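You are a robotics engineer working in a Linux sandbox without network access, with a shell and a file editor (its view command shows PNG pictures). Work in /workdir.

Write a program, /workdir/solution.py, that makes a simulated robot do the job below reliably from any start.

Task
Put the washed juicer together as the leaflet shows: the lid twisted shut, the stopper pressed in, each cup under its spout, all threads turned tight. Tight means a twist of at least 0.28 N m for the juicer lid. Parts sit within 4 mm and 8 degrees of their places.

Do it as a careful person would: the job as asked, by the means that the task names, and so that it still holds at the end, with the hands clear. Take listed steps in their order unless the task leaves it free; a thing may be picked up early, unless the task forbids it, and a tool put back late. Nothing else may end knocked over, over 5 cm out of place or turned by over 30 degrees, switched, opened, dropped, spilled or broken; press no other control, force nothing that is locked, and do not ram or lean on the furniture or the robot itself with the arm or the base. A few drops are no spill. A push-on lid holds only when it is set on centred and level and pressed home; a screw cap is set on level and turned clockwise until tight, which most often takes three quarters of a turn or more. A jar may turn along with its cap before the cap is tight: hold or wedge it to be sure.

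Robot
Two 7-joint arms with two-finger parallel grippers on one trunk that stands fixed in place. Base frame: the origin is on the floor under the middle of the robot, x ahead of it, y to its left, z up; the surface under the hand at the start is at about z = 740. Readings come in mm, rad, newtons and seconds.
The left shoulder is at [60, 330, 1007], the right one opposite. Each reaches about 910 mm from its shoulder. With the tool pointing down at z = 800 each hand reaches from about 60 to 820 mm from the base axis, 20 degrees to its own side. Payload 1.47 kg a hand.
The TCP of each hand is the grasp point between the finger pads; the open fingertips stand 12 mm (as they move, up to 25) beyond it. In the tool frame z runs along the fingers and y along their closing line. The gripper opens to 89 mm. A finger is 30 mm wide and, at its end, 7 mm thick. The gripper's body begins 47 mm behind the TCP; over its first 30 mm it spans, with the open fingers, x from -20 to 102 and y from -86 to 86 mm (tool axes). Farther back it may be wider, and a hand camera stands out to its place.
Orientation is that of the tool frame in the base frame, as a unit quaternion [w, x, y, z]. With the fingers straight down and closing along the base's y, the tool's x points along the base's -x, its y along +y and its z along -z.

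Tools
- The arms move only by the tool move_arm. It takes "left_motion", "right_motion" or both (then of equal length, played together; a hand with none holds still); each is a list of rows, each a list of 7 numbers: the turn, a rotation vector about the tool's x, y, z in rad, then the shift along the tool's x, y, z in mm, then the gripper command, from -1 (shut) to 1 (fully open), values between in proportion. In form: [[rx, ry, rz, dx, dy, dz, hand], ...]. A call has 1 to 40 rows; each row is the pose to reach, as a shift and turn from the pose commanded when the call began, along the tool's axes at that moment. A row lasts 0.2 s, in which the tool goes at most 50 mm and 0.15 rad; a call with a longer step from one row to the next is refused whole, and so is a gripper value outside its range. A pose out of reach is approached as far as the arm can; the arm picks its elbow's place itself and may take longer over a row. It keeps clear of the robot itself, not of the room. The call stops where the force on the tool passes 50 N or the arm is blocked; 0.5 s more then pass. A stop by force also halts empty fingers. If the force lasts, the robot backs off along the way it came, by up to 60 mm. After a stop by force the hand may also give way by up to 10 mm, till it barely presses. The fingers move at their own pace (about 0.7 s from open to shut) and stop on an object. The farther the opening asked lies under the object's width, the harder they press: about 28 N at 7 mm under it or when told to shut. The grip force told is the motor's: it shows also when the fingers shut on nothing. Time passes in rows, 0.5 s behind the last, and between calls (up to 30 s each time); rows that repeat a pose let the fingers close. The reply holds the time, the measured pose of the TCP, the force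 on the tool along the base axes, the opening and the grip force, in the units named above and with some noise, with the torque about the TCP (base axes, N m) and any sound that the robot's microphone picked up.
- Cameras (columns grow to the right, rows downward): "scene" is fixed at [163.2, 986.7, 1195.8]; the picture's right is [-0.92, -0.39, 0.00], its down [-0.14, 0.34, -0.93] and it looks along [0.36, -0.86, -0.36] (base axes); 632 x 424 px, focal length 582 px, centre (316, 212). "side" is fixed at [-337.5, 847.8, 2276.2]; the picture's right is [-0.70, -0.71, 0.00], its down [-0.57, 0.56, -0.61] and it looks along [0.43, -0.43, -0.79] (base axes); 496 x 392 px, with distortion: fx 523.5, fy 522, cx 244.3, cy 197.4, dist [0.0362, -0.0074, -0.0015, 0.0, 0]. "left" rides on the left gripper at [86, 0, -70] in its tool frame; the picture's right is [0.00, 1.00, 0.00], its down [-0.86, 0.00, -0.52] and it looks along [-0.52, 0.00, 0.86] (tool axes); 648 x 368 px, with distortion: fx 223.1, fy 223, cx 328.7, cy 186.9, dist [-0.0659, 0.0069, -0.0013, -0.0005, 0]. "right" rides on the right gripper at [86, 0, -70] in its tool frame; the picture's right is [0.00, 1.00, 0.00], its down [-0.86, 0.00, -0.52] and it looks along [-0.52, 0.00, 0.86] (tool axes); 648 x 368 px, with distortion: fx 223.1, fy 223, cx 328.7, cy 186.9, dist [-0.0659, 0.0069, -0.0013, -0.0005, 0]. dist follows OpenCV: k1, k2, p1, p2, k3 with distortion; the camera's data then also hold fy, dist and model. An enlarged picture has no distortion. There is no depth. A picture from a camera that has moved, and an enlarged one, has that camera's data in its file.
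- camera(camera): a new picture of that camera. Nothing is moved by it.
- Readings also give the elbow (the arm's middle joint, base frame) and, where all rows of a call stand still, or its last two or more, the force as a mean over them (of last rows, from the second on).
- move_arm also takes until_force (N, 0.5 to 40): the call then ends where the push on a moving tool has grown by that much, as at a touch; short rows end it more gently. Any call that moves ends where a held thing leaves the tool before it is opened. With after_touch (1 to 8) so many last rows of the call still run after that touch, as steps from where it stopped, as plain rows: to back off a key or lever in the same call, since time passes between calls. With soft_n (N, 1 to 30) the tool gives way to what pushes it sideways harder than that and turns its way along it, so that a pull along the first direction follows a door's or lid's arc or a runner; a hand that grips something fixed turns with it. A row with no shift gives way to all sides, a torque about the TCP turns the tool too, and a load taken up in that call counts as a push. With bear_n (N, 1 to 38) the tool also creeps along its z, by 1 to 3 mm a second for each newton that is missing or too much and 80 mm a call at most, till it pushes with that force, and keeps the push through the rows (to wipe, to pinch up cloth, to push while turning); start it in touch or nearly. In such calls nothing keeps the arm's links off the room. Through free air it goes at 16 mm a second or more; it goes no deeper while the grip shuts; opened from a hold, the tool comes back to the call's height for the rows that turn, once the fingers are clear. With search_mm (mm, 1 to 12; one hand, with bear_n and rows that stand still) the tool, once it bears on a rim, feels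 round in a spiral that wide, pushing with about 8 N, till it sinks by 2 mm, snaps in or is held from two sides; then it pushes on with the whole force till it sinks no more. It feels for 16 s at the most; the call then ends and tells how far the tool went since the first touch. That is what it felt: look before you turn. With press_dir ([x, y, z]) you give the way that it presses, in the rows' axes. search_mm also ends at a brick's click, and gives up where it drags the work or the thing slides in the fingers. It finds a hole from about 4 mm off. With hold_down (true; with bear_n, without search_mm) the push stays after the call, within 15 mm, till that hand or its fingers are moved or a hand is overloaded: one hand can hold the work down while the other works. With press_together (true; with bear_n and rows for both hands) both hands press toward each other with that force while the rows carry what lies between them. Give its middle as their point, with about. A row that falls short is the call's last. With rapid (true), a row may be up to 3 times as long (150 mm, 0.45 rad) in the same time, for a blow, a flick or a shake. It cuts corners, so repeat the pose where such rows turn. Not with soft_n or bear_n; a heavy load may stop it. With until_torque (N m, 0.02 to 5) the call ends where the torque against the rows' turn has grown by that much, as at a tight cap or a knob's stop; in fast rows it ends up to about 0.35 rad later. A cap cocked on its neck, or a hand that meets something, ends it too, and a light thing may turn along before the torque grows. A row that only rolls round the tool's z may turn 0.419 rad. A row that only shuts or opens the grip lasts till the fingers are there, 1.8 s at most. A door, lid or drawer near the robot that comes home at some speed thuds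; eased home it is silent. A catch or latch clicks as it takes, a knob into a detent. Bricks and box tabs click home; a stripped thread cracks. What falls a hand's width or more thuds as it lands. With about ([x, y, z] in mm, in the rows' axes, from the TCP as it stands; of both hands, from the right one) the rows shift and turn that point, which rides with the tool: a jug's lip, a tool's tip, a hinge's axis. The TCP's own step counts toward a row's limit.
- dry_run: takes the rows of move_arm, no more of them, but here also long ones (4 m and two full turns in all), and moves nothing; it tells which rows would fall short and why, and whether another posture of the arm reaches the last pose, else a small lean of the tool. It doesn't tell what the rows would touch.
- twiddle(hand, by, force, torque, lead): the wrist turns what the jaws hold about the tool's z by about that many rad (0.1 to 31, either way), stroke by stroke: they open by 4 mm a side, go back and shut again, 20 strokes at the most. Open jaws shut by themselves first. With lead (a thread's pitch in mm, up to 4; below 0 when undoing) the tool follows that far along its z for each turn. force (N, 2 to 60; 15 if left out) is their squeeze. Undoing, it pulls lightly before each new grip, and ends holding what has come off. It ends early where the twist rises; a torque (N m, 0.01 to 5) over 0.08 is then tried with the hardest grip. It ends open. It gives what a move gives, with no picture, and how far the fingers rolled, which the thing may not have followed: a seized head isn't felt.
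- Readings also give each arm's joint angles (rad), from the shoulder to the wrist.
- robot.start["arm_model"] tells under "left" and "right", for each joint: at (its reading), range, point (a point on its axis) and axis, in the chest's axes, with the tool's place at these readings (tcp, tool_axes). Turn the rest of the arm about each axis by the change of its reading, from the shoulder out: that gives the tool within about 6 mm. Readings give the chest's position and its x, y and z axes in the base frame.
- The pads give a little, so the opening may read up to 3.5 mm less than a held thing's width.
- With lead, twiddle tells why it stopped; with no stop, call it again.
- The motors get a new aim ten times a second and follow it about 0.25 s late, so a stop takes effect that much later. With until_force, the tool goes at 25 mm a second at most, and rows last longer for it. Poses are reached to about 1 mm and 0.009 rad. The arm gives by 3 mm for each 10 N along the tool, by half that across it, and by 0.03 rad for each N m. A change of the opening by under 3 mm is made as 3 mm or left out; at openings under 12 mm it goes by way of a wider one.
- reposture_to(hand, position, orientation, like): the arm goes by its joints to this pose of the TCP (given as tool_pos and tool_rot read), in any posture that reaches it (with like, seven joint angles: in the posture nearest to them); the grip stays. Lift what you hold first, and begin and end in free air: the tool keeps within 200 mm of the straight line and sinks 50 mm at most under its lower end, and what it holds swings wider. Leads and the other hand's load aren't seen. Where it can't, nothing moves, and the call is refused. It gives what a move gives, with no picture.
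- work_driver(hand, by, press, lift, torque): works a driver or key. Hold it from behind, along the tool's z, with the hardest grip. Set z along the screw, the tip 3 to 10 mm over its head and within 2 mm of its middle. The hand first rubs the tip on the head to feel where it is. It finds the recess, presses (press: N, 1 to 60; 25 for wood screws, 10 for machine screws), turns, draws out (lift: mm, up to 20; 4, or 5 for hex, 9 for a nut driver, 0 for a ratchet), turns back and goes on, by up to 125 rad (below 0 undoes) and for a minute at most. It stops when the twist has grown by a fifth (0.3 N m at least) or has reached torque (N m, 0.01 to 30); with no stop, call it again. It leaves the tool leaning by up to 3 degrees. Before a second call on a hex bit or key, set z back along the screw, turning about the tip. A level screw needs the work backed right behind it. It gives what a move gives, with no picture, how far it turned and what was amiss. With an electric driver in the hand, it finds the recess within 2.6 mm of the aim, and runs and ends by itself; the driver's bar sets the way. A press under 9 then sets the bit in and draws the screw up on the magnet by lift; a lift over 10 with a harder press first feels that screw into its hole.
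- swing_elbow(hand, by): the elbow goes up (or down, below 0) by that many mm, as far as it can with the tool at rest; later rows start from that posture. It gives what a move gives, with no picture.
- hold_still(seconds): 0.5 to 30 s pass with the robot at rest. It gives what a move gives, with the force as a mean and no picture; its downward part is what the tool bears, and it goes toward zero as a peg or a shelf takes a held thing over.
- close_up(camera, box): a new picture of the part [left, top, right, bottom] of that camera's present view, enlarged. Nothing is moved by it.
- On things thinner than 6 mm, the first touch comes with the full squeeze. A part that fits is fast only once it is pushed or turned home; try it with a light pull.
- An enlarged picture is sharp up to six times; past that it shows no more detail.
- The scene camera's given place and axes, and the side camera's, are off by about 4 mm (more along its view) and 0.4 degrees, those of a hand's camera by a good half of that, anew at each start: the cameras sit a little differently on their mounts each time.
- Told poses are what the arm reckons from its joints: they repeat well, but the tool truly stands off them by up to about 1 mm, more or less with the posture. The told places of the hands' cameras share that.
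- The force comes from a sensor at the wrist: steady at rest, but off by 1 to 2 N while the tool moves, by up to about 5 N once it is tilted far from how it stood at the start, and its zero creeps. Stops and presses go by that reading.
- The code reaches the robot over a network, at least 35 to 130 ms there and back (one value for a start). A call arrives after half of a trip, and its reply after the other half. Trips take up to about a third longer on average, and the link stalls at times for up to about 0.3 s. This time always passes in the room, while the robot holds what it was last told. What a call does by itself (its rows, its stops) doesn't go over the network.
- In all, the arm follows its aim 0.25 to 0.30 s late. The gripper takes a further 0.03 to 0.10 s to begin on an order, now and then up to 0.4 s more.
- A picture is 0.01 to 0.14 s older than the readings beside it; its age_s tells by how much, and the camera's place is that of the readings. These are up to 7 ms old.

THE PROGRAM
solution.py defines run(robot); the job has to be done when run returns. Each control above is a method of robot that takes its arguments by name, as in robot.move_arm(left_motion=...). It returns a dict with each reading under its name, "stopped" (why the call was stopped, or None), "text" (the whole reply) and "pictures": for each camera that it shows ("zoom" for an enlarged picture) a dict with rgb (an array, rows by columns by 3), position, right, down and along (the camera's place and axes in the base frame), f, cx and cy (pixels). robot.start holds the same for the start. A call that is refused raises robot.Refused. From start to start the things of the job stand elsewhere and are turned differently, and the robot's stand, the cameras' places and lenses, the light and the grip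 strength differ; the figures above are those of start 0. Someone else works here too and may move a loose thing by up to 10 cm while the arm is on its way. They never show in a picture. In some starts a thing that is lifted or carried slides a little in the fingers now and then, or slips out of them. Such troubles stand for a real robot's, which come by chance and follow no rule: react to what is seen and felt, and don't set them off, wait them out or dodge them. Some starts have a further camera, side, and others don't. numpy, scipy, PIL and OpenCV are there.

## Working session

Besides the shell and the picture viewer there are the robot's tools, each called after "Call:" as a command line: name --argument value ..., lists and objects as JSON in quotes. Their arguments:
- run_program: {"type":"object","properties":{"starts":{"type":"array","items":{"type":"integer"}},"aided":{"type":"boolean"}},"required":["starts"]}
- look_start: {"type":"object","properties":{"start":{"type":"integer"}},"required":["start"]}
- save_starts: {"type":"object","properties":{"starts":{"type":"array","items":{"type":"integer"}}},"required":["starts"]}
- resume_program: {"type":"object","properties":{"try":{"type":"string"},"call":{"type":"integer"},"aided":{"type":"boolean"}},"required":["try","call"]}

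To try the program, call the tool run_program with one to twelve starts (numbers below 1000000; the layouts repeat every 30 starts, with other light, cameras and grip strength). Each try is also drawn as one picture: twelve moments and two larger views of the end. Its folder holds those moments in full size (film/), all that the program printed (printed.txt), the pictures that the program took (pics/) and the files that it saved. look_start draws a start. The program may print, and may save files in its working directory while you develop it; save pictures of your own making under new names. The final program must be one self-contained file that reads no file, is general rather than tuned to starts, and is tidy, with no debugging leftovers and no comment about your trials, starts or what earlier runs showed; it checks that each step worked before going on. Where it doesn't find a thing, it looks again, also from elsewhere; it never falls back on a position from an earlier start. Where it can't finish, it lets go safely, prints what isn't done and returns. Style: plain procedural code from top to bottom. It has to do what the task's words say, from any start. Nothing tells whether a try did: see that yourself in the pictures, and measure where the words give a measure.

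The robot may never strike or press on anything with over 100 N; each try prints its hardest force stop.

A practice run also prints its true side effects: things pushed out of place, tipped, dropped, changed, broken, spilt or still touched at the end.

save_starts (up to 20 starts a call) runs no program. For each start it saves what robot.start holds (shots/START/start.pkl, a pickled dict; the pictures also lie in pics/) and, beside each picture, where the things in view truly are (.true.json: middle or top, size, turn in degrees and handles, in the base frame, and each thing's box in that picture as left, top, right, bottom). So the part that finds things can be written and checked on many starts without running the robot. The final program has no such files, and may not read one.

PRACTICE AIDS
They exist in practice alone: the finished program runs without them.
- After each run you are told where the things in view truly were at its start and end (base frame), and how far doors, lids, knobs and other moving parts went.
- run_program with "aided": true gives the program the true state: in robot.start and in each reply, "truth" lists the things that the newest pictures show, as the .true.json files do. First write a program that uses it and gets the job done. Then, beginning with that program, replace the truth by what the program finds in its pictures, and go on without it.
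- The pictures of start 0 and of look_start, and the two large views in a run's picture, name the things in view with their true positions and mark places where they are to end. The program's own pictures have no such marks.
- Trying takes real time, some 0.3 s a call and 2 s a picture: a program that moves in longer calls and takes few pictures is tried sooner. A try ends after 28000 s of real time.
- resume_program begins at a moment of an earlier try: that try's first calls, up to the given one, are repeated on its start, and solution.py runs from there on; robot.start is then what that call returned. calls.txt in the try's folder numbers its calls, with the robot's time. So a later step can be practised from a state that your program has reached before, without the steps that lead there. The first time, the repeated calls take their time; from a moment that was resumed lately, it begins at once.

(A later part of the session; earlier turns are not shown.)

Call:
run_program --starts '[204,211,215,217,219,221,223,226,230,233,238,240]'

```text
start 204: the program ran to its end; ended at 888 s after 681 calls; force stops 0; side effects: none; picture: runs/044_start204/film.png
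truly, at the start (base frame, mm): juicer motor middle [550.0, -33.0, 825.0], turned -92.0 degrees; black pulp cup middle [388.0, 183.0, 794.0], turned -90.0 degrees; white juice cup middle [386.0, -450.0, 794.0], turned -90.0 degrees; juicing bowl middle [600.0, 275.0, 777.0], turned -90.0 degrees; orange shaft seal middle [506.0, -255.0, 748.0], turned -90.0 degrees; white wiper cage middle [608.0, -282.0, 776.0], turned -90.0 degrees; juicer strainer middle [611.0, -430.0, 782.0], turned -90.0 degrees; brown auger middle [486.0, 205.0, 784.0], turned -90.0 degrees; black hopper middle [405.0, -280.0, 765.0], turned -90.0 degrees; red pusher middle [490.0, -450.0, 790.0], turned -90.0 degrees; orange pulp gate middle [463.0, -377.0, 762.0], turned -90.0 degrees; juicer lid middle [418.0, 338.0, 798.0], turned -90.0 degrees; orange juice stopper middle [496.0, -320.0, 757.0], turned -90.0 degrees; green tray middle [508.0, -355.0, 748.0], turned -90.0 degrees; blue tray middle [508.0, 275.0, 746.0], turned -90.0 degrees
truly, at the end (base frame, mm): juicer motor middle [550.0, -33.0, 825.0], turned -92.0 degrees; black pulp cup middle [553.0, 71.0, 800.0], turned -122.0 degrees; white juice cup middle [547.0, -137.0, 800.0], turned -17.0 degrees; juicing bowl middle [551.0, -34.0, 898.0], turned -92.0 degrees; orange shaft seal middle [550.0, -34.0, 881.0], turned -61.0 degrees; white wiper cage middle [551.0, -34.0, 909.0], turned -101.0 degrees; juicer strainer middle [553.0, -35.0, 915.0], turned -46.0 degrees; brown auger middle [551.0, -33.0, 927.0], turned -92.0 degrees; black hopper middle [552.0, -33.0, 1034.0], turned -62.0 degrees; red pusher middle [553.0, -33.0, 1024.0], turned -76.0 degrees; orange pulp gate middle [555.0, 66.0, 907.0], turned -93.0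 degrees; juicer lid middle [551.0, -34.0, 975.0], turned 68.0 degrees; orange juice stopper middle [548.0, -131.0, 905.0], turned -62.0 degrees; tea towel middle [100.0, -725.0, 999.0], its own corners [[316.0, -719.0, 847.0], [-103.0, -713.0, 833.0], [-112.0, -732.0, 852.0], [295.0, -741.0, 835.0]], 6% lying open
The juicer is put together.

start 211: the program ran to its end; ended at 654 s after 519 calls; force stops 0; side effects: none; picture: runs/044_start211/film.png
truly, at the start (base frame, mm): juicer motor middle [652.0, 20.0, 825.0], turned -93.0 degrees; black pulp cup middle [488.0, 233.0, 794.0], turned -90.0 degrees; white juice cup middle [486.0, -400.0, 794.0], turned -90.0 degrees; juicing bowl middle [700.0, 325.0, 777.0], turned -90.0 degrees; orange shaft seal middle [606.0, -205.0, 748.0], turned -90.0 degrees; white wiper cage middle [708.0, -232.0, 776.0], turned -90.0 degrees; juicer strainer middle [711.0, -380.0, 782.0], turned -90.0 degrees; brown auger middle [586.0, 255.0, 784.0], turned -90.0 degrees; black hopper middle [505.0, -230.0, 765.0], turned -90.0 degrees; red pusher middle [590.0, -400.0, 790.0], turned -90.0 degrees; orange pulp gate middle [563.0, -327.0, 762.0], turned -90.0 degrees; juicer lid middle [518.0, 388.0, 798.0], turned -90.0 degrees; orange juice stopper middle [596.0, -270.0, 757.0], turned -90.0 degrees; green tray middle [608.0, -305.0, 748.0], turned -90.0 degrees; tea towel middle [200.0, -675.0, 999.0], its own corners [[415.0, -669.0, 847.0], [-3.0, -663.0, 833.0], [-12.0, -682.0, 852.0], [395.0, -691.0, 835.0]], 6% lying open
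truly, at the end (base frame, mm): juicer motor middle [652.0, 20.0, 825.0], turned -93.0 degrees; black pulp cup middle [657.0, 124.0, 800.0], turned -138.0 degrees; white juice cup middle [646.0, -83.0, 800.0], turned -17.0 degrees; juicing bowl middle [652.0, 20.0, 898.0], turned -93.0 degrees; orange shaft seal middle [651.0, 20.0, 881.0], turned -78.0 degrees; white wiper cage middle [708.0, -232.0, 776.0], turned -90.0 degrees; juicer strainer middle [711.0, -380.0, 782.0], turned -90.0 degrees; brown auger middle [586.0, 255.0, 784.0], turned -90.0 degrees; black hopper middle [508.0, -310.0, 765.0], turned -70.0 degrees; red pusher middle [590.0, -400.0, 790.0], turned -90.0 degrees; orange pulp gate middle [565.0, -328.0, 762.0], turned -90.0 degrees; juicer lid middle [518.0, 388.0, 798.0], turned -90.0 degrees; orange juice stopper middle [646.0, -78.0, 905.0], turned -62.0 degrees; tea towel middle [200.0, -675.0, 999.0], its own corners [[415.0, -669.0, 847.0], [-3.0, -663.0, 833.0], [-12.0, -682.0, 852.0], [395.0, -691.0, 835.0]], 6% lying open
gate: the fingers met something on their way down
gate: the fingers met something on their way down
gate: the fingers met something on their way down
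gate: the fingers met something on their way down
gate: the fingers met something on their way down
gate: the fingers met something on their way down
gate: the fingers met something on their way down
gate: the fingers met something on their way down
Not done: gate, cage, strainer, auger, lid, hopper, pusher

start 215: the program ran to its end; ended at 974 s after 733 calls; force stops 0; side effects: none; picture: runs/044_start215/film.png
truly, at the start (base frame, mm): juicer motor middle [651.0, 103.0, 825.0], turned -92.0 degrees; black pulp cup middle [489.0, 326.0, 794.0], turned -92.0 degrees; white juice cup middle [486.0, -300.0, 794.0], turned -90.0 degrees; juicing bowl middle [704.0, 410.0, 777.0], turned -92.0 degrees; orange shaft seal middle [606.0, -105.0, 748.0], turned -90.0 degrees; white wiper cage middle [708.0, -132.0, 776.0], turned -90.0 degrees; juicer strainer middle [711.0, -280.0, 782.0], turned -90.0 degrees; brown auger middle [588.0, 344.0, 784.0], turned -92.0 degrees; black hopper middle [505.0, -130.0, 765.0], turned -90.0 degrees; red pusher middle [590.0, -300.0, 790.0], turned -90.0 degrees; orange pulp gate middle [563.0, -227.0, 762.0], turned -90.0 degrees; juicer lid middle [525.0, 480.0, 798.0], turned -92.0 degrees; orange juice stopper middle [596.0, -170.0, 757.0], turned -90.0 degrees; green tray middle [608.0, -205.0, 748.0], turned -90.0 degrees; blue tray middle [612.0, 413.0, 746.0], turned -92.0 degrees; tea towel middle [200.0, -575.0, 999.0], its own corners [[416.0, -569.0, 847.0], [-3.0, -563.0, 833.0], [-12.0, -582.0, 852.0], [395.0, -591.0, 835.0]], 6% lying open
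truly, at the end (base frame, mm): juicer motor middle [651.0, 102.0, 825.0], turned -92.0 degrees; black pulp cup middle [655.0, 207.0, 800.0], turned -154.0 degrees; white juice cup middle [648.0, -2.0, 800.0], turned -32.0 degrees; juicing bowl middle [652.0, 102.0, 898.0], turned -94.0 degrees; orange shaft seal middle [652.0, 102.0, 881.0], turned -109.0 degrees; white wiper cage middle [652.0, 101.0, 909.0], turned -93.0 degrees; juicer strainer middle [653.0, 101.0, 915.0], turned -96.0 degrees; brown auger middle [652.0, 102.0, 927.0], turned -90.0 degrees; black hopper middle [652.0, 103.0, 1034.0], turned -48.0 degrees; red pusher middle [652.0, 104.0, 1024.0], turned -4.0 degrees; orange pulp gate middle [659.0, 201.0, 907.0], turned -93.0 degrees; juicer lid middle [652.0, 102.0, 975.0], turned 63.0 degrees; orange juice stopper middle [646.0, 4.0, 905.0], turned -78.0 degrees; tea towel middle [200.0, -575.0, 999.0], its own corners [[416.0, -569.0, 847.0], [-3.0, -563.0, 833.0], [-12.0, -582.0, 852.0], [395.0, -591.0, 835.0]], 6% lying open
The juicer is put together.

start 217: the program ran to its end; ended at 894 s after 665 calls; force stops 0; side effects: none; picture: runs/044_start217/film.png
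truly, at the start (base frame, mm): juicer motor middle [646.0, 14.0, 825.0], turned -85.0 degrees; black pulp cup middle [492.0, 231.0, 794.0], turned -91.0 degrees; white juice cup middle [486.0, -400.0, 794.0], turned -90.0 degrees; juicing bowl middle [705.0, 320.0, 777.0], turned -91.0 degrees; orange shaft seal middle [606.0, -205.0, 748.0], turned -90.0 degrees; white wiper cage middle [708.0, -232.0, 776.0], turned -90.0 degrees; juicer strainer middle [711.0, -380.0, 782.0], turned -90.0 degrees; brown auger middle [590.0, 252.0, 784.0], turned -91.0 degrees; black hopper middle [505.0, -230.0, 765.0], turned -90.0 degrees; red pusher middle [590.0, -400.0, 790.0], turned -90.0 degrees; orange pulp gate middle [563.0, -327.0, 762.0], turned -90.0 degrees; juicer lid middle [524.0, 386.0, 798.0], turned -91.0 degrees; orange juice stopper middle [596.0, -270.0, 757.0], turned -90.0 degrees; green tray middle [608.0, -305.0, 748.0], turned -90.0 degrees
truly, at the end (base frame, mm): juicer motor middle [646.0, 14.0, 825.0], turned -85.0 degrees; black pulp cup middle [637.0, 117.0, 800.0], turned -131.0 degrees; white juice cup middle [655.0, -90.0, 800.0], turned -11.0 degrees; juicing bowl middle [645.0, 13.0, 898.0], turned -87.0 degrees; orange shaft seal middle [646.0, 13.0, 881.0], turned -72.0 degrees; white wiper cage middle [645.0, 14.0, 909.0], turned -86.0 degrees; juicer strainer middle [645.0, 13.0, 915.0], turned -11.0 degrees; brown auger middle [646.0, 13.0, 927.0], turned -83.0 degrees; black hopper middle [645.0, 13.0, 1034.0], turned -42.0 degrees; red pusher middle [645.0, 15.0, 1024.0], turned 4.0 degrees; orange pulp gate middle [640.0, 112.0, 907.0], turned -87.0 degrees; juicer lid middle [645.0, 13.0, 975.0], turned 105.0 degrees;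 orange juice stopper middle [651.0, -85.0, 905.0], turned -85.0 degrees; tea towel middle [200.0, -675.0, 999.0], its own corners [[416.0, -669.0, 847.0], [-3.0, -663.0, 833.0], [-12.0, -682.0, 852.0], [395.0, -691.0, 835.0]], 6% lying open
The juicer is put together.

start 219: the program ran to its end; ended at 900 s after 683 calls; force stops 0; side effects: none; picture: runs/044_start219/film.png
truly, at the start (base frame, mm): juicer motor middle [546.0, 21.0, 825.0], turned -92.0 degrees; black pulp cup middle [388.0, 233.0, 794.0], turned -90.0 degrees; white juice cup middle [386.0, -400.0, 794.0], turned -90.0 degrees; juicing bowl middle [600.0, 325.0, 777.0], turned -90.0 degrees; orange shaft seal middle [506.0, -205.0, 748.0], turned -90.0 degrees; white wiper cage middle [608.0, -232.0, 776.0], turned -90.0 degrees; juicer strainer middle [611.0, -380.0, 782.0], turned -90.0 degrees; brown auger middle [486.0, 255.0, 784.0], turned -90.0 degrees; black hopper middle [405.0, -230.0, 765.0], turned -90.0 degrees; red pusher middle [490.0, -400.0, 790.0], turned -90.0 degrees; orange pulp gate middle [463.0, -327.0, 762.0], turned -90.0 degrees; juicer lid middle [418.0, 388.0, 798.0], turned -90.0 degrees; orange juice stopper middle [496.0, -270.0, 757.0], turned -90.0 degrees; green tray middle [508.0, -305.0, 748.0], turned -90.0 degrees; blue tray middle [508.0, 325.0, 746.0], turned -90.0 degrees
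truly, at the end (base frame, mm): juicer motor middle [546.0, 22.0, 825.0], turned -92.0 degrees; black pulp cup middle [551.0, 126.0, 800.0], turned -137.0 degrees; white juice cup middle [542.0, -82.0, 800.0], turned -17.0 degrees; juicing bowl middle [545.0, 21.0, 898.0], turned -94.0 degrees; orange shaft seal middle [545.0, 21.0, 881.0], turned -65.0 degrees; white wiper cage middle [545.0, 22.0, 909.0], turned -93.0 degrees; juicer strainer middle [544.0, 22.0, 915.0], turned -48.0 degrees; brown auger middle [545.0, 21.0, 927.0], turned -93.0 degrees; black hopper middle [545.0, 21.0, 1034.0], turned -78.0 degrees; red pusher middle [545.0, 22.0, 1024.0], turned 27.0 degrees; orange pulp gate middle [553.0, 120.0, 907.0], turned -94.0 degrees; juicer lid middle [545.0, 21.0, 975.0], turned 47.0 degrees; orange juice stopper middle [539.0, -77.0, 905.0], turned -77.0 degrees; tea towel middle [100.0, -675.0, 999.0], its own corners [[316.0, -669.0, 847.0], [-103.0, -663.0, 833.0], [-112.0, -682.0, 852.0], [295.0, -691.0, 835.0]], 6% lying open
The juicer is put together.

start 221: the program ran to its end; ended at 931 s after 693 calls; force stops 0; side effects: none; picture: runs/044_start221/film.png
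truly, at the start (base frame, mm): juicer motor middle [644.0, 101.0, 825.0], turned -92.0 degrees; black pulp cup middle [488.0, 333.0, 794.0], turned -90.0 degrees; white juice cup middle [486.0, -300.0, 794.0], turned -90.0 degrees; juicing bowl middle [700.0, 425.0, 777.0], turned -90.0 degrees; orange shaft seal middle [606.0, -105.0, 748.0], turned -90.0 degrees; white wiper cage middle [708.0, -132.0, 776.0], turned -90.0 degrees; juicer strainer middle [711.0, -280.0, 782.0], turned -90.0 degrees; brown auger middle [586.0, 355.0, 784.0], turned -90.0 degrees; black hopper middle [505.0, -130.0, 765.0], turned -90.0 degrees; red pusher middle [590.0, -300.0, 790.0], turned -90.0 degrees; orange pulp gate middle [563.0, -227.0, 762.0], turned -90.0 degrees; juicer lid middle [518.0, 488.0, 798.0], turned -90.0 degrees; orange juice stopper middle [596.0, -170.0, 757.0], turned -90.0 degrees; green tray middle [608.0, -205.0, 748.0], turned -90.0 degrees
truly, at the end (base frame, mm): juicer motor middle [644.0, 101.0, 825.0], turned -92.0 degrees; black pulp cup middle [649.0, 205.0, 800.0], turned -153.0 degrees; white juice cup middle [639.0, -3.0, 800.0], turned -32.0 degrees; juicing bowl middle [644.0, 101.0, 898.0], turned -93.0 degrees; orange shaft seal middle [644.0, 101.0, 881.0], turned -60.0 degrees; white wiper cage middle [644.0, 100.0, 909.0], turned -92.0 degrees; juicer strainer middle [645.0, 99.0, 915.0], turned -92.0 degrees; brown auger middle [645.0, 102.0, 927.0], turned -92.0 degrees; black hopper middle [644.0, 100.0, 1034.0], turned -46.0 degrees; red pusher middle [643.0, 99.0, 1024.0], turned -15.0 degrees; orange pulp gate middle [648.0, 200.0, 907.0], turned -93.0 degrees; juicer lid middle [644.0, 101.0, 975.0], turned 67.0 degrees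; orange juice stopper middle [639.0, 3.0, 905.0], turned -78.0 degrees; tea towel middle [200.0, -575.0, 999.0], its own corners [[416.0, -569.0, 847.0], [-3.0, -563.0, 833.0], [-12.0, -582.0, 852.0], [395.0, -591.0, 835.0]], 6% lying open
The juicer is put together.

start 223: the program ran to its end; ended at 976 s after 727 calls; force stops 0; side effects: none; picture: runs/044_start223/film.png
truly, at the start (base frame, mm): juicer motor middle [606.0, -3.0, 825.0], turned -89.0 degrees; black pulp cup middle [447.0, 215.0, 794.0], turned -90.0 degrees; white juice cup middle [436.0, -400.0, 794.0], turned -90.0 degrees; juicing bowl middle [660.0, 306.0, 777.0], turned -90.0 degrees; orange shaft seal middle [556.0, -205.0, 748.0], turned -90.0 degrees; white wiper cage middle [658.0, -232.0, 776.0], turned -90.0 degrees; juicer strainer middle [661.0, -380.0, 782.0], turned -90.0 degrees; brown auger middle [546.0, 236.0, 784.0], turned -90.0 degrees; black hopper middle [455.0, -230.0, 765.0], turned -90.0 degrees; red pusher middle [540.0, -400.0, 790.0], turned -90.0 degrees; orange pulp gate middle [513.0, -327.0, 762.0], turned -90.0 degrees; juicer lid middle [478.0, 370.0, 798.0], turned -90.0 degrees; orange juice stopper middle [546.0, -270.0, 757.0], turned -90.0 degrees; blue tray middle [568.0, 306.0, 746.0], turned -90.0 degrees; green tray middle [558.0, -305.0, 748.0], turned -90.0 degrees
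truly, at the end (base frame, mm): juicer motor middle [606.0, -3.0, 825.0], turned -89.0 degrees; black pulp cup middle [605.0, 101.0, 800.0], turned -150.0 degrees; white juice cup middle [607.0, -108.0, 800.0], turned -19.0 degrees; juicing bowl middle [606.0, -3.0, 898.0], turned -90.0 degrees; orange shaft seal middle [605.0, -3.0, 881.0], turned -62.0 degrees; white wiper cage middle [605.0, -3.0, 909.0], turned -90.0 degrees; juicer strainer middle [604.0, -2.0, 915.0], turned -29.0 degrees; brown auger middle [606.0, -3.0, 927.0], turned -89.0 degrees; black hopper middle [605.0, -4.0, 1034.0], turned -60.0 degrees; red pusher middle [605.0, -3.0, 1024.0], turned 14.0 degrees; orange pulp gate middle [604.0, 95.0, 907.0], turned -89.0 degrees; juicer lid middle [606.0, -3.0, 975.0], turned 72.0 degrees; orange juice stopper middle [606.0, -101.0, 905.0], turned -74.0 degrees; tea towel middle [150.0, -675.0, 999.0], its own corners [[366.0, -669.0, 847.0], [-53.0, -663.0, 833.0], [-62.0, -682.0, 852.0], [345.0, -691.0, 835.0]], 6% lying open
black cup: the black cup is not where it was
The juicer is put together.

start 226: the program ran to its end; ended at 902 s after 659 calls; force stops 0; side effects: none; picture: runs/044_start226/film.png
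truly, at the start (base frame, mm): juicer motor middle [546.0, 99.0, 825.0], turned -86.0 degrees; black pulp cup middle [388.0, 333.0, 794.0], turned -90.0 degrees; white juice cup middle [386.0, -300.0, 794.0], turned -90.0 degrees; juicing bowl middle [600.0, 425.0, 777.0], turned -90.0 degrees; orange shaft seal middle [506.0, -105.0, 748.0], turned -90.0 degrees; white wiper cage middle [608.0, -132.0, 776.0], turned -90.0 degrees; juicer strainer middle [611.0, -280.0, 782.0], turned -90.0 degrees; brown auger middle [486.0, 355.0, 784.0], turned -90.0 degrees; black hopper middle [405.0, -130.0, 765.0], turned -90.0 degrees; red pusher middle [490.0, -300.0, 790.0], turned -90.0 degrees; orange pulp gate middle [463.0, -227.0, 762.0], turned -90.0 degrees; juicer lid middle [418.0, 488.0, 798.0], turned -90.0 degrees; orange juice stopper middle [496.0, -170.0, 757.0], turned -90.0 degrees; green tray middle [508.0, -205.0, 748.0], turned -90.0 degrees; blue tray middle [508.0, 425.0, 746.0], turned -90.0 degrees
truly, at the end (base frame, mm): juicer motor middle [546.0, 100.0, 825.0], turned -86.0 degrees; black pulp cup middle [539.0, 203.0, 800.0], turned -146.0 degrees; white juice cup middle [554.0, -4.0, 800.0], turned -27.0 degrees; juicing bowl middle [546.0, 99.0, 898.0], turned -86.0 degrees; orange shaft seal middle [546.0, 99.0, 881.0], turned -53.0 degrees; white wiper cage middle [544.0, 99.0, 909.0], turned -84.0 degrees; juicer strainer middle [544.0, 100.0, 915.0], turned -26.0 degrees; brown auger middle [546.0, 99.0, 927.0], turned -87.0 degrees; black hopper middle [545.0, 99.0, 1034.0], turned -103.0 degrees; red pusher middle [545.0, 98.0, 1024.0], turned -82.0 degrees; orange pulp gate middle [538.0, 198.0, 907.0], turned -85.0 degrees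; juicer lid middle [546.0, 99.0, 975.0], turned 47.0 degrees; orange juice stopper middle [553.0, 1.0, 905.0], turned -69.0 degrees; tea towel middle [100.0, -575.0, 999.0], its own corners [[316.0, -569.0, 847.0], [-103.0, -563.0, 833.0], [-112.0, -582.0, 852.0], [295.0, -591.0, 835.0]], 6% lying open
The juicer is put together.

start 230: the program ran to its end; ended at 1033 s after 722 calls; force stops 0; side effects: none; picture: runs/044_start230/film.png
truly, at the start (base frame, mm): juicer motor middle [599.0, 127.0, 825.0], turned -90.0 degrees; black pulp cup middle [438.0, 333.0, 794.0], turned -90.0 degrees; white juice cup middle [433.0, -297.0, 794.0], turned -95.0 degrees; juicing bowl middle [650.0, 425.0, 777.0], turned -90.0 degrees; orange shaft seal middle [570.0, -114.0, 748.0], turned -95.0 degrees; white wiper cage middle [669.0, -150.0, 776.0], turned -95.0 degrees; juicer strainer middle [659.0, -298.0, 782.0], turned -95.0 degrees; brown auger middle [536.0, 355.0, 784.0], turned -90.0 degrees; black hopper middle [467.0, -129.0, 765.0], turned -95.0 degrees; red pusher middle [536.0, -307.0, 790.0], turned -95.0 degrees; orange pulp gate middle [516.0, -231.0, 762.0], turned -95.0 degrees; juicer lid middle [468.0, 488.0, 798.0], turned -90.0 degrees; orange juice stopper middle [554.0, -178.0, 757.0], turned -95.0 degrees; green tray middle [563.0, -214.0, 748.0], turned -95.0 degrees
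truly, at the end (base frame, mm): juicer motor middle [600.0, 127.0, 825.0], turned -90.0 degrees; black pulp cup middle [599.0, 231.0, 800.0], turned -150.0 degrees; white juice cup middle [599.0, 22.0, 800.0], turned -34.0 degrees; juicing bowl middle [599.0, 126.0, 898.0], turned -90.0 degrees; orange shaft seal middle [599.0, 126.0, 881.0], turned -69.0 degrees; white wiper cage middle [598.0, 126.0, 909.0], turned -88.0 degrees; juicer strainer middle [597.0, 126.0, 915.0], turned -34.0 degrees; brown auger middle [599.0, 126.0, 927.0], turned -90.0 degrees; black hopper middle [599.0, 126.0, 1034.0], turned -50.0 degrees; red pusher middle [598.0, 125.0, 1024.0], turned -95.0 degrees; orange pulp gate middle [599.0, 225.0, 907.0], turned -90.0 degrees; juicer lid middle [599.0, 126.0, 975.0], turned 72.0 degrees; orange juice stopper middle [599.0, 28.0, 905.0], turned -80.0 degrees; tea towel middle [150.0, -575.0, 999.0], its own corners [[366.0, -569.0, 847.0], [-53.0, -563.0, 833.0], [-62.0, -582.0, 852.0], [345.0, -591.0, 835.0]], 6% lying open
strainer: the strainer is not where it was
The juicer is put together.

start 233: the program ran to its end; ended at 991 s after 712 calls; force stops 0; side effects: none; picture: runs/044_start233/film.png
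truly, at the start (base frame, mm): juicer motor middle [592.0, 52.0, 825.0], turned -89.0 degrees; black pulp cup middle [441.0, 283.0, 794.0], turned -91.0 degrees; white juice cup middle [436.0, -350.0, 794.0], turned -90.0 degrees; juicing bowl middle [656.0, 369.0, 777.0], turned -91.0 degrees; orange shaft seal middle [556.0, -155.0, 748.0], turned -90.0 degrees; white wiper cage middle [658.0, -182.0, 776.0], turned -90.0 degrees; juicer strainer middle [661.0, -330.0, 782.0], turned -90.0 degrees; brown auger middle [540.0, 302.0, 784.0], turned -91.0 degrees; black hopper middle [455.0, -180.0, 765.0], turned -90.0 degrees; red pusher middle [540.0, -350.0, 790.0], turned -90.0 degrees; orange pulp gate middle [513.0, -277.0, 762.0], turned -90.0 degrees; juicer lid middle [475.0, 437.0, 798.0], turned -91.0 degrees; orange juice stopper middle [546.0, -220.0, 757.0], turned -90.0 degrees; blue tray middle [564.0, 372.0, 746.0], turned -91.0 degrees
truly, at the end (base frame, mm): juicer motor middle [593.0, 52.0, 825.0], turned -89.0 degrees; black pulp cup middle [591.0, 155.0, 800.0], turned -150.0 degrees; white juice cup middle [595.0, -52.0, 800.0], turned -29.0 degrees; juicing bowl middle [592.0, 52.0, 898.0], turned -90.0 degrees; orange shaft seal middle [592.0, 51.0, 881.0], turned -66.0 degrees; white wiper cage middle [591.0, 53.0, 909.0], turned -89.0 degrees; juicer strainer middle [592.0, 52.0, 915.0], turned -31.0 degrees; brown auger middle [593.0, 52.0, 927.0], turned -89.0 degrees; black hopper middle [591.0, 52.0, 1034.0], turned -63.0 degrees; red pusher middle [591.0, 53.0, 1024.0], turned -88.0 degrees; orange pulp gate middle [591.0, 151.0, 907.0], turned -90.0 degrees; juicer lid middle [592.0, 52.0, 975.0], turned 54.0 degrees; orange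 juice stopper middle [593.0, -46.0, 905.0], turned -73.0 degrees; tea towel middle [150.0, -625.0, 999.0], its own corners [[365.0, -619.0, 847.0], [-53.0, -613.0, 833.0], [-62.0, -632.0, 852.0], [345.0, -641.0, 835.0]], 6% lying open
strainer: the strainer is not where it was
The juicer is put together.

start 238: the program ran to its end; ended at 881 s after 648 calls; force stops 0; side effects: none; picture: runs/044_start238/film.png
truly, at the start (base frame, mm): juicer motor middle [641.0, 168.0, 825.0], turned -84.0 degrees; black pulp cup middle [488.0, 383.0, 794.0], turned -90.0 degrees; white juice cup middle [486.0, -250.0, 794.0], turned -90.0 degrees; juicing bowl middle [700.0, 475.0, 777.0], turned -90.0 degrees; orange shaft seal middle [606.0, -55.0, 748.0], turned -90.0 degrees; white wiper cage middle [708.0, -82.0, 776.0], turned -90.0 degrees; juicer strainer middle [711.0, -230.0, 782.0], turned -90.0 degrees; brown auger middle [586.0, 405.0, 784.0], turned -90.0 degrees; black hopper middle [505.0, -80.0, 765.0], turned -90.0 degrees; red pusher middle [590.0, -250.0, 790.0], turned -90.0 degrees; orange pulp gate middle [563.0, -177.0, 762.0], turned -90.0 degrees; juicer lid middle [518.0, 538.0, 798.0], turned -90.0 degrees; orange juice stopper middle [596.0, -120.0, 757.0], turned -90.0 degrees; green tray middle [608.0, -155.0, 748.0], turned -90.0 degrees
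truly, at the end (base frame, mm): juicer motor middle [641.0, 168.0, 825.0], turned -84.0 degrees; black pulp cup middle [631.0, 270.0, 800.0], turned -144.0 degrees; white juice cup middle [652.0, 64.0, 800.0], turned 6.0 degrees; juicing bowl middle [641.0, 168.0, 898.0], turned -86.0 degrees; orange shaft seal middle [640.0, 168.0, 881.0], turned -74.0 degrees; white wiper cage middle [640.0, 168.0, 909.0], turned -85.0 degrees; juicer strainer middle [640.0, 169.0, 915.0], turned -12.0 degrees; brown auger middle [641.0, 169.0, 927.0], turned -82.0 degrees; black hopper middle [640.0, 167.0, 1034.0], turned -129.0 degrees; red pusher middle [640.0, 167.0, 1024.0], turned -85.0 degrees; orange pulp gate middle [634.0, 266.0, 907.0], turned -86.0 degrees; juicer lid middle [641.0, 168.0, 975.0], turned 62.0 degrees; orange juice stopper middle [647.0, 70.0, 905.0], turned -43.0 degrees; tea towel middle [200.0, -525.0, 999.0], its own corners [[415.0, -519.0, 847.0], [-3.0, -513.0, 833.0], [-12.0, -532.0, 852.0], [395.0, -541.0, 835.0]], 6% lying open
The juicer is put together.

start 240: the program ran to its end; ended at 907 s after 668 calls; force stops 0; side effects: none; picture: runs/044_start240/film.png
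truly, at the start (base frame, mm): juicer motor middle [506.0, 110.0, 825.0], turned -96.0 degrees; black pulp cup middle [330.0, 325.0, 794.0], turned -90.0 degrees; white juice cup middle [336.0, -300.0, 794.0], turned -90.0 degrees; juicing bowl middle [542.0, 417.0, 777.0], turned -90.0 degrees; orange shaft seal middle [456.0, -105.0, 748.0], turned -90.0 degrees; white wiper cage middle [558.0, -132.0, 776.0], turned -90.0 degrees; juicer strainer middle [561.0, -280.0, 782.0], turned -90.0 degrees; brown auger middle [428.0, 347.0, 784.0], turned -90.0 degrees; black hopper middle [355.0, -130.0, 765.0], turned -90.0 degrees; red pusher middle [440.0, -300.0, 790.0], turned -90.0 degrees; orange pulp gate middle [413.0, -227.0, 762.0], turned -90.0 degrees; juicer lid middle [360.0, 480.0, 798.0], turned -90.0 degrees; orange juice stopper middle [446.0, -170.0, 757.0], turned -90.0 degrees; green tray middle [458.0, -205.0, 748.0], turned -90.0 degrees; blue tray middle [450.0, 417.0, 746.0], turned -90.0 degrees
truly, at the end (base frame, mm): juicer motor middle [506.0, 110.0, 825.0], turned -96.0 degrees; black pulp cup middle [518.0, 214.0, 800.0], turned -52.0 degrees; white juice cup middle [494.0, 6.0, 800.0], turned -126.0 degrees; juicing bowl middle [505.0, 109.0, 898.0], turned -96.0 degrees; orange shaft seal middle [506.0, 109.0, 881.0], turned -51.0 degrees; white wiper cage middle [506.0, 108.0, 909.0], turned -98.0 degrees; juicer strainer middle [507.0, 109.0, 915.0], turned -65.0 degrees; brown auger middle [506.0, 109.0, 927.0], turned -96.0 degrees; black hopper middle [505.0, 110.0, 1034.0], turned -94.0 degrees; red pusher middle [505.0, 110.0, 1024.0], turned 38.0 degrees; orange pulp gate middle [515.0, 208.0, 907.0], turned -96.0 degrees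; juicer lid middle [505.0, 109.0, 975.0], turned 49.0 degrees; orange juice stopper middle [496.0, 12.0, 905.0], turned -81.0 degrees; tea towel middle [50.0, -575.0, 999.0], its own corners [[266.0, -569.0, 847.0], [-153.0, -563.0, 833.0], [-162.0, -582.0, 852.0], [245.0, -591.0, 835.0]], 6% lying open; blue tray middle [450.0, 417.0, 746.0], turned -90.0 degrees
The juicer is put together.
```

```bash
cd /workdir; ls; cmp core.py solution.py && echo same; cat runs/044_start211/printed.txt; ls runs/044_start211/pics | wc -l; cat src/g_job.py
```

```text
__pycache__
build.sh
chk.py
core.py
dev.py
dropdata.py
e1.py
e10.py
e11.py
e12.py
e13.py
e14.py
e2.py
e3.py
e4.py
e5.py
e6.py
e7.py
e8.py
e9.py
ed.py
ev.sh
ev2.sh
fall.py
final_v2.py
final_v3.py
final_v4.py
fstat.py
inject.py
kin.py
lib.py
loadfits.pkl
lst.py
lst2.py
lst3.py
m.png
m2.png
m_left.png
m_right.png
mont.py
mounts.pkl
pics
pt.sh
runs
shots
show.py
show2.py
solution.py
src
src_tmp
src_v1
src_v3
start0
stub.py
t1.py
t10.py
t11.py
t12.py
t13.py
t14.py
t15.py
t16.py
t17.py
t18.py
t19.py
t2.py
t20.py
t21.py
t22.py
t3.py
t4.py
t5.py
t6.py
t7.py
t8.py
t9.py
tools.py
tplan.py
truthlib.py
tune.pkl
tune.py
vt.py
same
gate: the fingers met something on their way down
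gate: the fingers met something on their way down
gate: the fingers met something on their way down
gate: the fingers met something on their way down
gate: the fingers met something on their way down
gate: the fingers met something on their way down
gate: the fingers met something on their way down
gate: the fingers met something on their way down
Not done: gate, cage, strainer, auger, lid, hopper, pusher
156
# ---------------------------------------------------------------- the job

def take(name, planner):
    """Pick a loose part up; returns the planner's plan of the grip."""
    plan = planner(name)
    if plan is None:
        raise Setback("there is no room to grip it")
    hand = plan["hand"]
    rest(OTHER[hand])
    first = sight(hand, name)
    plan = planner(name, [hand]) or plan
    grasp, width = plan["grasp"], plan["width"]
    set_grip(hand, width + PARTS[name]["grip"]["gap"])
    pose = world["poses"][name]
    travel(hand, shifted(pose @ grasp, way_out(name, pose, grasp)))
    second = look(hand, around(alone(name), pose, 12))
    pose, mark = fit([first, second], alone(name), pose, leeway(name, pose, 2), scene(without=[name]), 1000)
    if mark < least_mark(name, pose) - 0.05:
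        lose(name)
    world["poses"][name] = pose
    out = way_out(name, pose, grasp)
    move(hand, shifted(pose @ grasp, out), exact=True)
    if feel_way(hand, -out, 4, 6):
        if apart(tool(hand), pose @ grasp) > (7 if toppled(pose) else grip_depth(name) - 9):
            world["failed grips"].append(pose @ grasp)
            move(hand, shifted(pose @ grasp, out))
            raise Setback("the fingers met something on their way down")
        move(hand, shifted(tool(hand), unit(out) * 1.5))
    held = set_grip(hand, max(0, width - 8))
    if not max(width - 7, 1.5) < held < width + 4.5:
        world["failed grips"].append(pose @ grasp)
        let_go(hand, name, out)
        raise Setback("the fingers did not close on it")
    world["holding"][hand], world["load"] = name, inverse(tool(hand)) @ pose
    move(hand, lifted(name, pose) @ inverse(world["load"]), step=20)
    return plan


def let_go(hand, name, out):
    world["holding"][hand] = None
    set_grip(hand, opening(hand) + PARTS[name]["grip"]["gap"] - 2)
    feel_way(hand, out, 5, 10)


def fingertips_at(point, axes):
    """The tool's pose with these axes at which the lowest edge of its shut fingertips is at the point."""
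    return frame(point - axes @ (-min(15, 3 * lean_of(axes)), 0, fingertip(0)), axes)


def touch(hand, pose):
    """Lower the shut fingertips until they touch something, which has to be at about this pose."""
    move(hand, shifted(pose, UP * 7), exact=True)
    if not feel_way(hand, UP * -12, 1, 3) or abs(tool(hand)[2, 3] - pose[2, 3]) > 4:
        raise Setback(f"the {hand} hand did not find what it was to press on")


def lift_off(hand):
    """Lift a hand that presses; its aim lies well below where it stands."""
    play(hand, [shifted(tool(hand), UP * rise) for rise in (20, 40, 60)])


def hold_bowl(name, working):
    """Press the bowl down with the free hand's fingertips, across from the spout that this part goes into."""
    hand, point = OTHER[working], rim_point(name)
    away = unit(point - seat_of(name)[:3, 3] * (1, 1, 0) - UP * point[2])
    points, options = gripper_points(0), []
    for heading, tilt in itertools.product(range(-90, 91, 10), range(0, 46, 5)):
        pose = fingertips_at(point, pointing(heading, tilt))
        intrusion = max(0, ((point - carried(pose, points)) @ away).max() - 50)
        options.append((strain(hand, pose) + tilt / 15 + intrusion / 8, pose))
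    pose = min(options, key=lambda option: option[0])[1]
    set_grip(hand, 0)
    travel(hand, shifted(pose, UP * 30))
    world["pressing"][hand] = point
    touch(hand, pose)
    bear(hand, [tool(hand)] * 5, 16, hold_down=True)


def release_bowl():
    """Take away the hand that holds the bowl down, if one does."""
    for hand in list(world["pressing"]):
        del world["pressing"][hand]
        lift_off(hand)
        rest(hand)


def press_home(hand, name):
    """Press a part that stands in its hole with the shut fingertips, until it is heard to snap in and stays.

    The hand gives way sideways, since a part that is dragged askew does not snap.
    """
    pose = fingertips_at(carried(pose_of(name), UP * height_of(name)), tool(hand)[:3, :3])
    set_grip(hand, 0)
    for force in PARTS[name]["snap"]:
        touch(hand, pose)
        bear(hand, [tool(hand)] * 12, force, soft_n=1)
        lift_off(hand)
        if world["last sound"] == "snap":
            return


def foot(hand):
    return (tool(hand) @ world["load"])[2, 3]


def turned(hand, angles):
    """The tool's poses when it turns the held part about its own upright axis."""
    axis = frame((tool(hand) @ world["load"])[:3, 3])
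    return [axis @ upright(yaw=angle) @ inverse(axis) @ tool(hand) for angle in angles]


def over_seat(name, turn, z=None):
    """The tool's pose that holds the part upright over its seat, with its foot at z or clear of the stack."""
    seat = seat_of(name) @ upright(yaw=turn)
    return at_height(seat, z or passing_height(name, seat[:3, 3])) @ inverse(world["load"])


def insert(hand, name, turn):
    """Set the held part on its seat, by sight and then by feel; tells whether it went all the way down."""
    part = PARTS[name]
    travel(hand, peek_pose(hand, name, over_seat(name, turn)))
    check_load(hand)
    if find_stack(hand, name) is None:
        raise Setback("the juicer was not recognised")
    travel(hand, over_seat(name, turn))
    entry, home = world["table"] + part["entry"], seat_of(name)[2, 3] + part.get("thread", 0)
    if foot(hand) > entry + 20 and feel_way(hand, UP * (entry + 12 - foot(hand)), 5, 6):
        return False
    check_load(hand)
    move(hand, over_seat(name, turn, entry + 7), step=5, exact=True)
    free = load_on(hand)[0]
    if part.get("nested"):
        home = max(home, entry + foot(hand) - carried(tool(hand), gripper_points(opening(hand)))[:, 2].min())
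    deep_enough = home + part.get("margin", 4.5)
    feel_way(hand, UP * (home - 6 - foot(hand)), 1.5, 3)
    if foot(hand) > deep_enough:
        bear(hand, [tool(hand)] * 2, min(part["push"], GENTLE_PUSH), search_mm=4)
    for sweep in (1, -1, -1) if "twist" in part else ():
        poses = turned(hand, np.linspace(0, sweep * part["twist"], 22))
        if foot(hand) > home + 2.5 and bear(hand, poses, 4, until_torque=0.1)["stopped"]:
            bear(hand, [tool(hand)] * 8, part["push"])
    if part["push"] > GENTLE_PUSH:
        bear(hand, [tool(hand)] * 8, part["push"])
    unload(hand, free)
    return foot(hand) < deep_enough


def twist_on(hand, slack):
    """The torque in N m about the held part's upright axis, beyond that of the slack reading."""
    force, torque = np.subtract(load_on(hand), slack)
    lever = (tool(hand) - tool(hand) @ world["load"])[:3, 3] / 1000
    return (torque + np.cross(lever, force))[2]


def reachable_turn(hand, angles):
    return list(itertools.takewhile(lambda pose: strain(hand, pose) < 12, turned(hand, angles)))


def stroke(hand, sense, free):
    """The poses of the next stroke that turns the held part; takes a new grip first if the wrist is at its end."""
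    angles = sense * np.arange(1, 41) * 1.3
    if len(reachable_turn(hand, angles)) < 15:
        name, width = world["holding"][hand], opening(hand)
        world["holding"][hand] = None
        set_grip(hand, width + 12)
        follow(hand, reachable_turn(hand, -sense * np.arange(1, 17) * 7.5))
        set_grip(hand, width - 8)
        world["holding"][hand] = name
        unload(hand, free)
    return reachable_turn(hand, angles) or [tool(hand)]


def tighten(hand, slack):
    """Turn on in small steps from where the thread has begun to bind; tells whether the twist got tight."""
    for _ in range(30):
        twist = twist_on(hand, slack)
        if twist >= TIGHT:
            return True
        play(hand, turned(hand, [-np.clip(8.0 * (TIGHT - twist), 0.5, 1.0)]))
    return False


def screw_down(hand, name):
    """Turn the lid clockwise until it is tight, and tell whether that worked; if not, undo it again."""
    slack, total = load_on(hand), 0.0
    for _ in range(14):
        poses, before = stroke(hand, -1, slack[0]), yaw_of(tool(hand))
        tight = bear(hand, poses, PARTS[name]["push"], until_torque=0.3)["stopped"] and tighten(hand, slack)
        total += wrap(before - yaw_of(tool(hand)))
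        unload(hand, slack[0])
        if tight and (total > 110 or foot(hand) < seat_of(name)[2, 3] + 2.5):
            return True
        if tight:
            break
    for _ in range(int(min(total, 200) / 40) + 1):
        follow(hand, stroke(hand, 1, slack[0]))
        unload(hand, slack[0])
    return False


def check_seat(hand, name, turn):
    """Look at a part on its seat, from several sides if need be: its pose if it is seen, and whether it sits right."""
    spread = (1.2, 1.2, 3, 1.5, 1.5, 2 * ("symmetry" in PARTS[name]))
    middle, seen = UP * height_of(name) / 2, None
    for aside, tilt in ((0, 10), (-50, 20), (50, 20)):
        world["poses"][name] = seat = seat_of(name) @ upright(yaw=turn)
        target = carried(seat, UP * height_of(name) * 0.9)
        travel(hand, view_pose(hand, target, pointing(azimuth(hand, target) + aside, tilt), 130 + radius_of(name)))
        view = find_stack(hand, name)
        if view is None:
            continue
        seat = seat_of(name) @ upright(yaw=turn)
        pose, mark = fit([view], alone(name), seat, spread, scene(without=[name]))
        if mark < GOOD_MARK:
            continue
        seen = pose
        if np.linalg.norm(carried(pose, middle) - carried(seat, middle)) < 3.5 and lean_of(pose) < 5:
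            return upright((*carried(pose, middle)[:2], seat[2, 3]), yaw_of(pose)), True
    return seen, False


def settle(hand):
    """Let the held part sink onto its seat, and centre it there with another grip."""
    width, world["holding"][hand] = opening(hand), None
    set_grip(hand, width + 8)
    set_grip(hand, 0)


def fit_part(name):
    """Take a part, fit it on its seat and see that it sits there."""
    part, plan = PARTS[name], take(name, plan_grip)
    hand, gripped = plan["hand"], world["load"]
    if part.get("held_down"):
        outward = unit((seat_of(name) - pose_of("bowl"))[:3, 3] * (1, 1, 0))
        travel(hand, shifted(over_seat(name, plan["turn"]), outward * 50 + UP * 15))
        hold_bowl(name, hand)
    for _ in range(3):
        if insert(hand, name, plan["turn"]) and ("thread" not in part or screw_down(hand, name)):
            break
        move(hand, shifted(tool(hand), UP * (passing_height(name, seat_of(name)[:3, 3]) - foot(hand))), step=5)
        world["load"] = gripped
    else:
        raise Setback("it would not go in")
    world["poses"][name] = pose = tool(hand) @ world["load"]
    if part.get("nested"):
        settle(hand)
    let_go(hand, name, way_out(name, pose, inverse(world["load"])))
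    if "snap" in part:
        press_home(hand, name)
    release_bowl()
    turn = yaw_of(pose) - yaw_of(seat_of(name))
    pose, seated = check_seat(hand, name, turn)
    felt_home = "thread" in part or "snap" in part and world["last sound"] == "snap"
    if felt_home and not seated:
        pose, seated = seat_of(name) @ upright(yaw=turn), True
    if pose is None:
        lose(name)
    world["poses"][name] = pose
    if not seated or "snap" in part and not felt_home:
        raise Setback("it does not sit right")
    world["fitted"][name] = inverse(world["poses"]["motor"]) @ pose


def put_back(hand):
    """Set the part that is still in the fingers down where it was to stand."""
    name = world["holding"][hand]
    pose = world["poses"][name]
    travel(hand, lifted(name, pose) @ inverse(world["load"]))
    feel_way(hand, UP * (pose[2, 3] - 8 - foot(hand)), 2, 3)
    let_go(hand, name, way_out(name, pose, inverse(world["load"])))


def set_aside(name):
    """Take a part to a bare place, to stand it up or to get it out of the way."""
    plan = take(name, plan_aside)
    hand, pose = plan["hand"], plan["rest"]
    world["poses"][name] = pose
    travel(hand, lifted(name, pose) @ plan["grasp"])
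    if not toppled(pose):
        check_load(hand)
    put_back(hand)


def in_the_way(name):
    """The loose part that stands nearest to this one."""
    middle = middle_of(name, pose_of(name))
    gaps = {other: np.linalg.norm(middle_of(other, pose) - middle) - 2 * radius_of(other)
            for other, pose in scene(without=["motor", name, *world["fitted"]]).items()}
    return min(gaps, key=gaps.get, default=name)


def clear_hands():
    """Bring both hands back to rest, empty and open."""
    release_bowl()
    for hand in HANDS:
        if world["holding"][hand]:
            put_back(hand)
    for hand in HANDS:
        rest(hand)
        set_grip(hand, FULL_OPENING)


def do_part(name):
    """Fit one part, starting afresh after each setback; tells whether it is done."""
    for attempt in range(8):
        try:
            if attempt or not world["poses"]:
                clear_hands()
            if not find_missing(name):
                print(f"{name}: not found")
                return False
            for hand in HANDS:
                if hand not in world["heights"]:
                    calibrate(hand)
            if not toppled(pose_of(name)) and plan_grip(name):
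                fit_part(name)
                return True
            set_aside(name if plan_aside(name) else in_the_way(name))
        except Setback as setback:
            print(f"{name}: {setback}")
    return False


def run(robot):
    world.clear()
    world.update({
        "robot": robot, "reading": robot.start, "last sound": None, "arms": robot.start["arm_model"],
        "lens": robot.start["pictures"], "mount": dict.fromkeys(HANDS, frame(CAMERA_PLACE, CAMERA_AXES)),
        "table": TABLE, "heights": {}, "worktop": {}, "bare": np.zeros((0, 3)),
        "poses": {}, "last seen": {}, "fitted": {}, "failed grips": [],
        "asked": dict.fromkeys(HANDS, FULL_OPENING), "holding": dict.fromkeys(HANDS), "load": None, "pressing": {}})
    for name in ORDER:
        if not do_part(name):
            break
    for _ in range(2):
        try:
            clear_hands()
            break
        except Setback as setback:
            print(f"clearing the hands: {setback}")
    if world["last sound"] == "pop":
        world["fitted"].pop("stopper", None)
    missing = [name for name in ORDER if name not in world["fitted"]]
    print("Not done: " + ", ".join(missing) if missing else "The juicer is put together.")
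```

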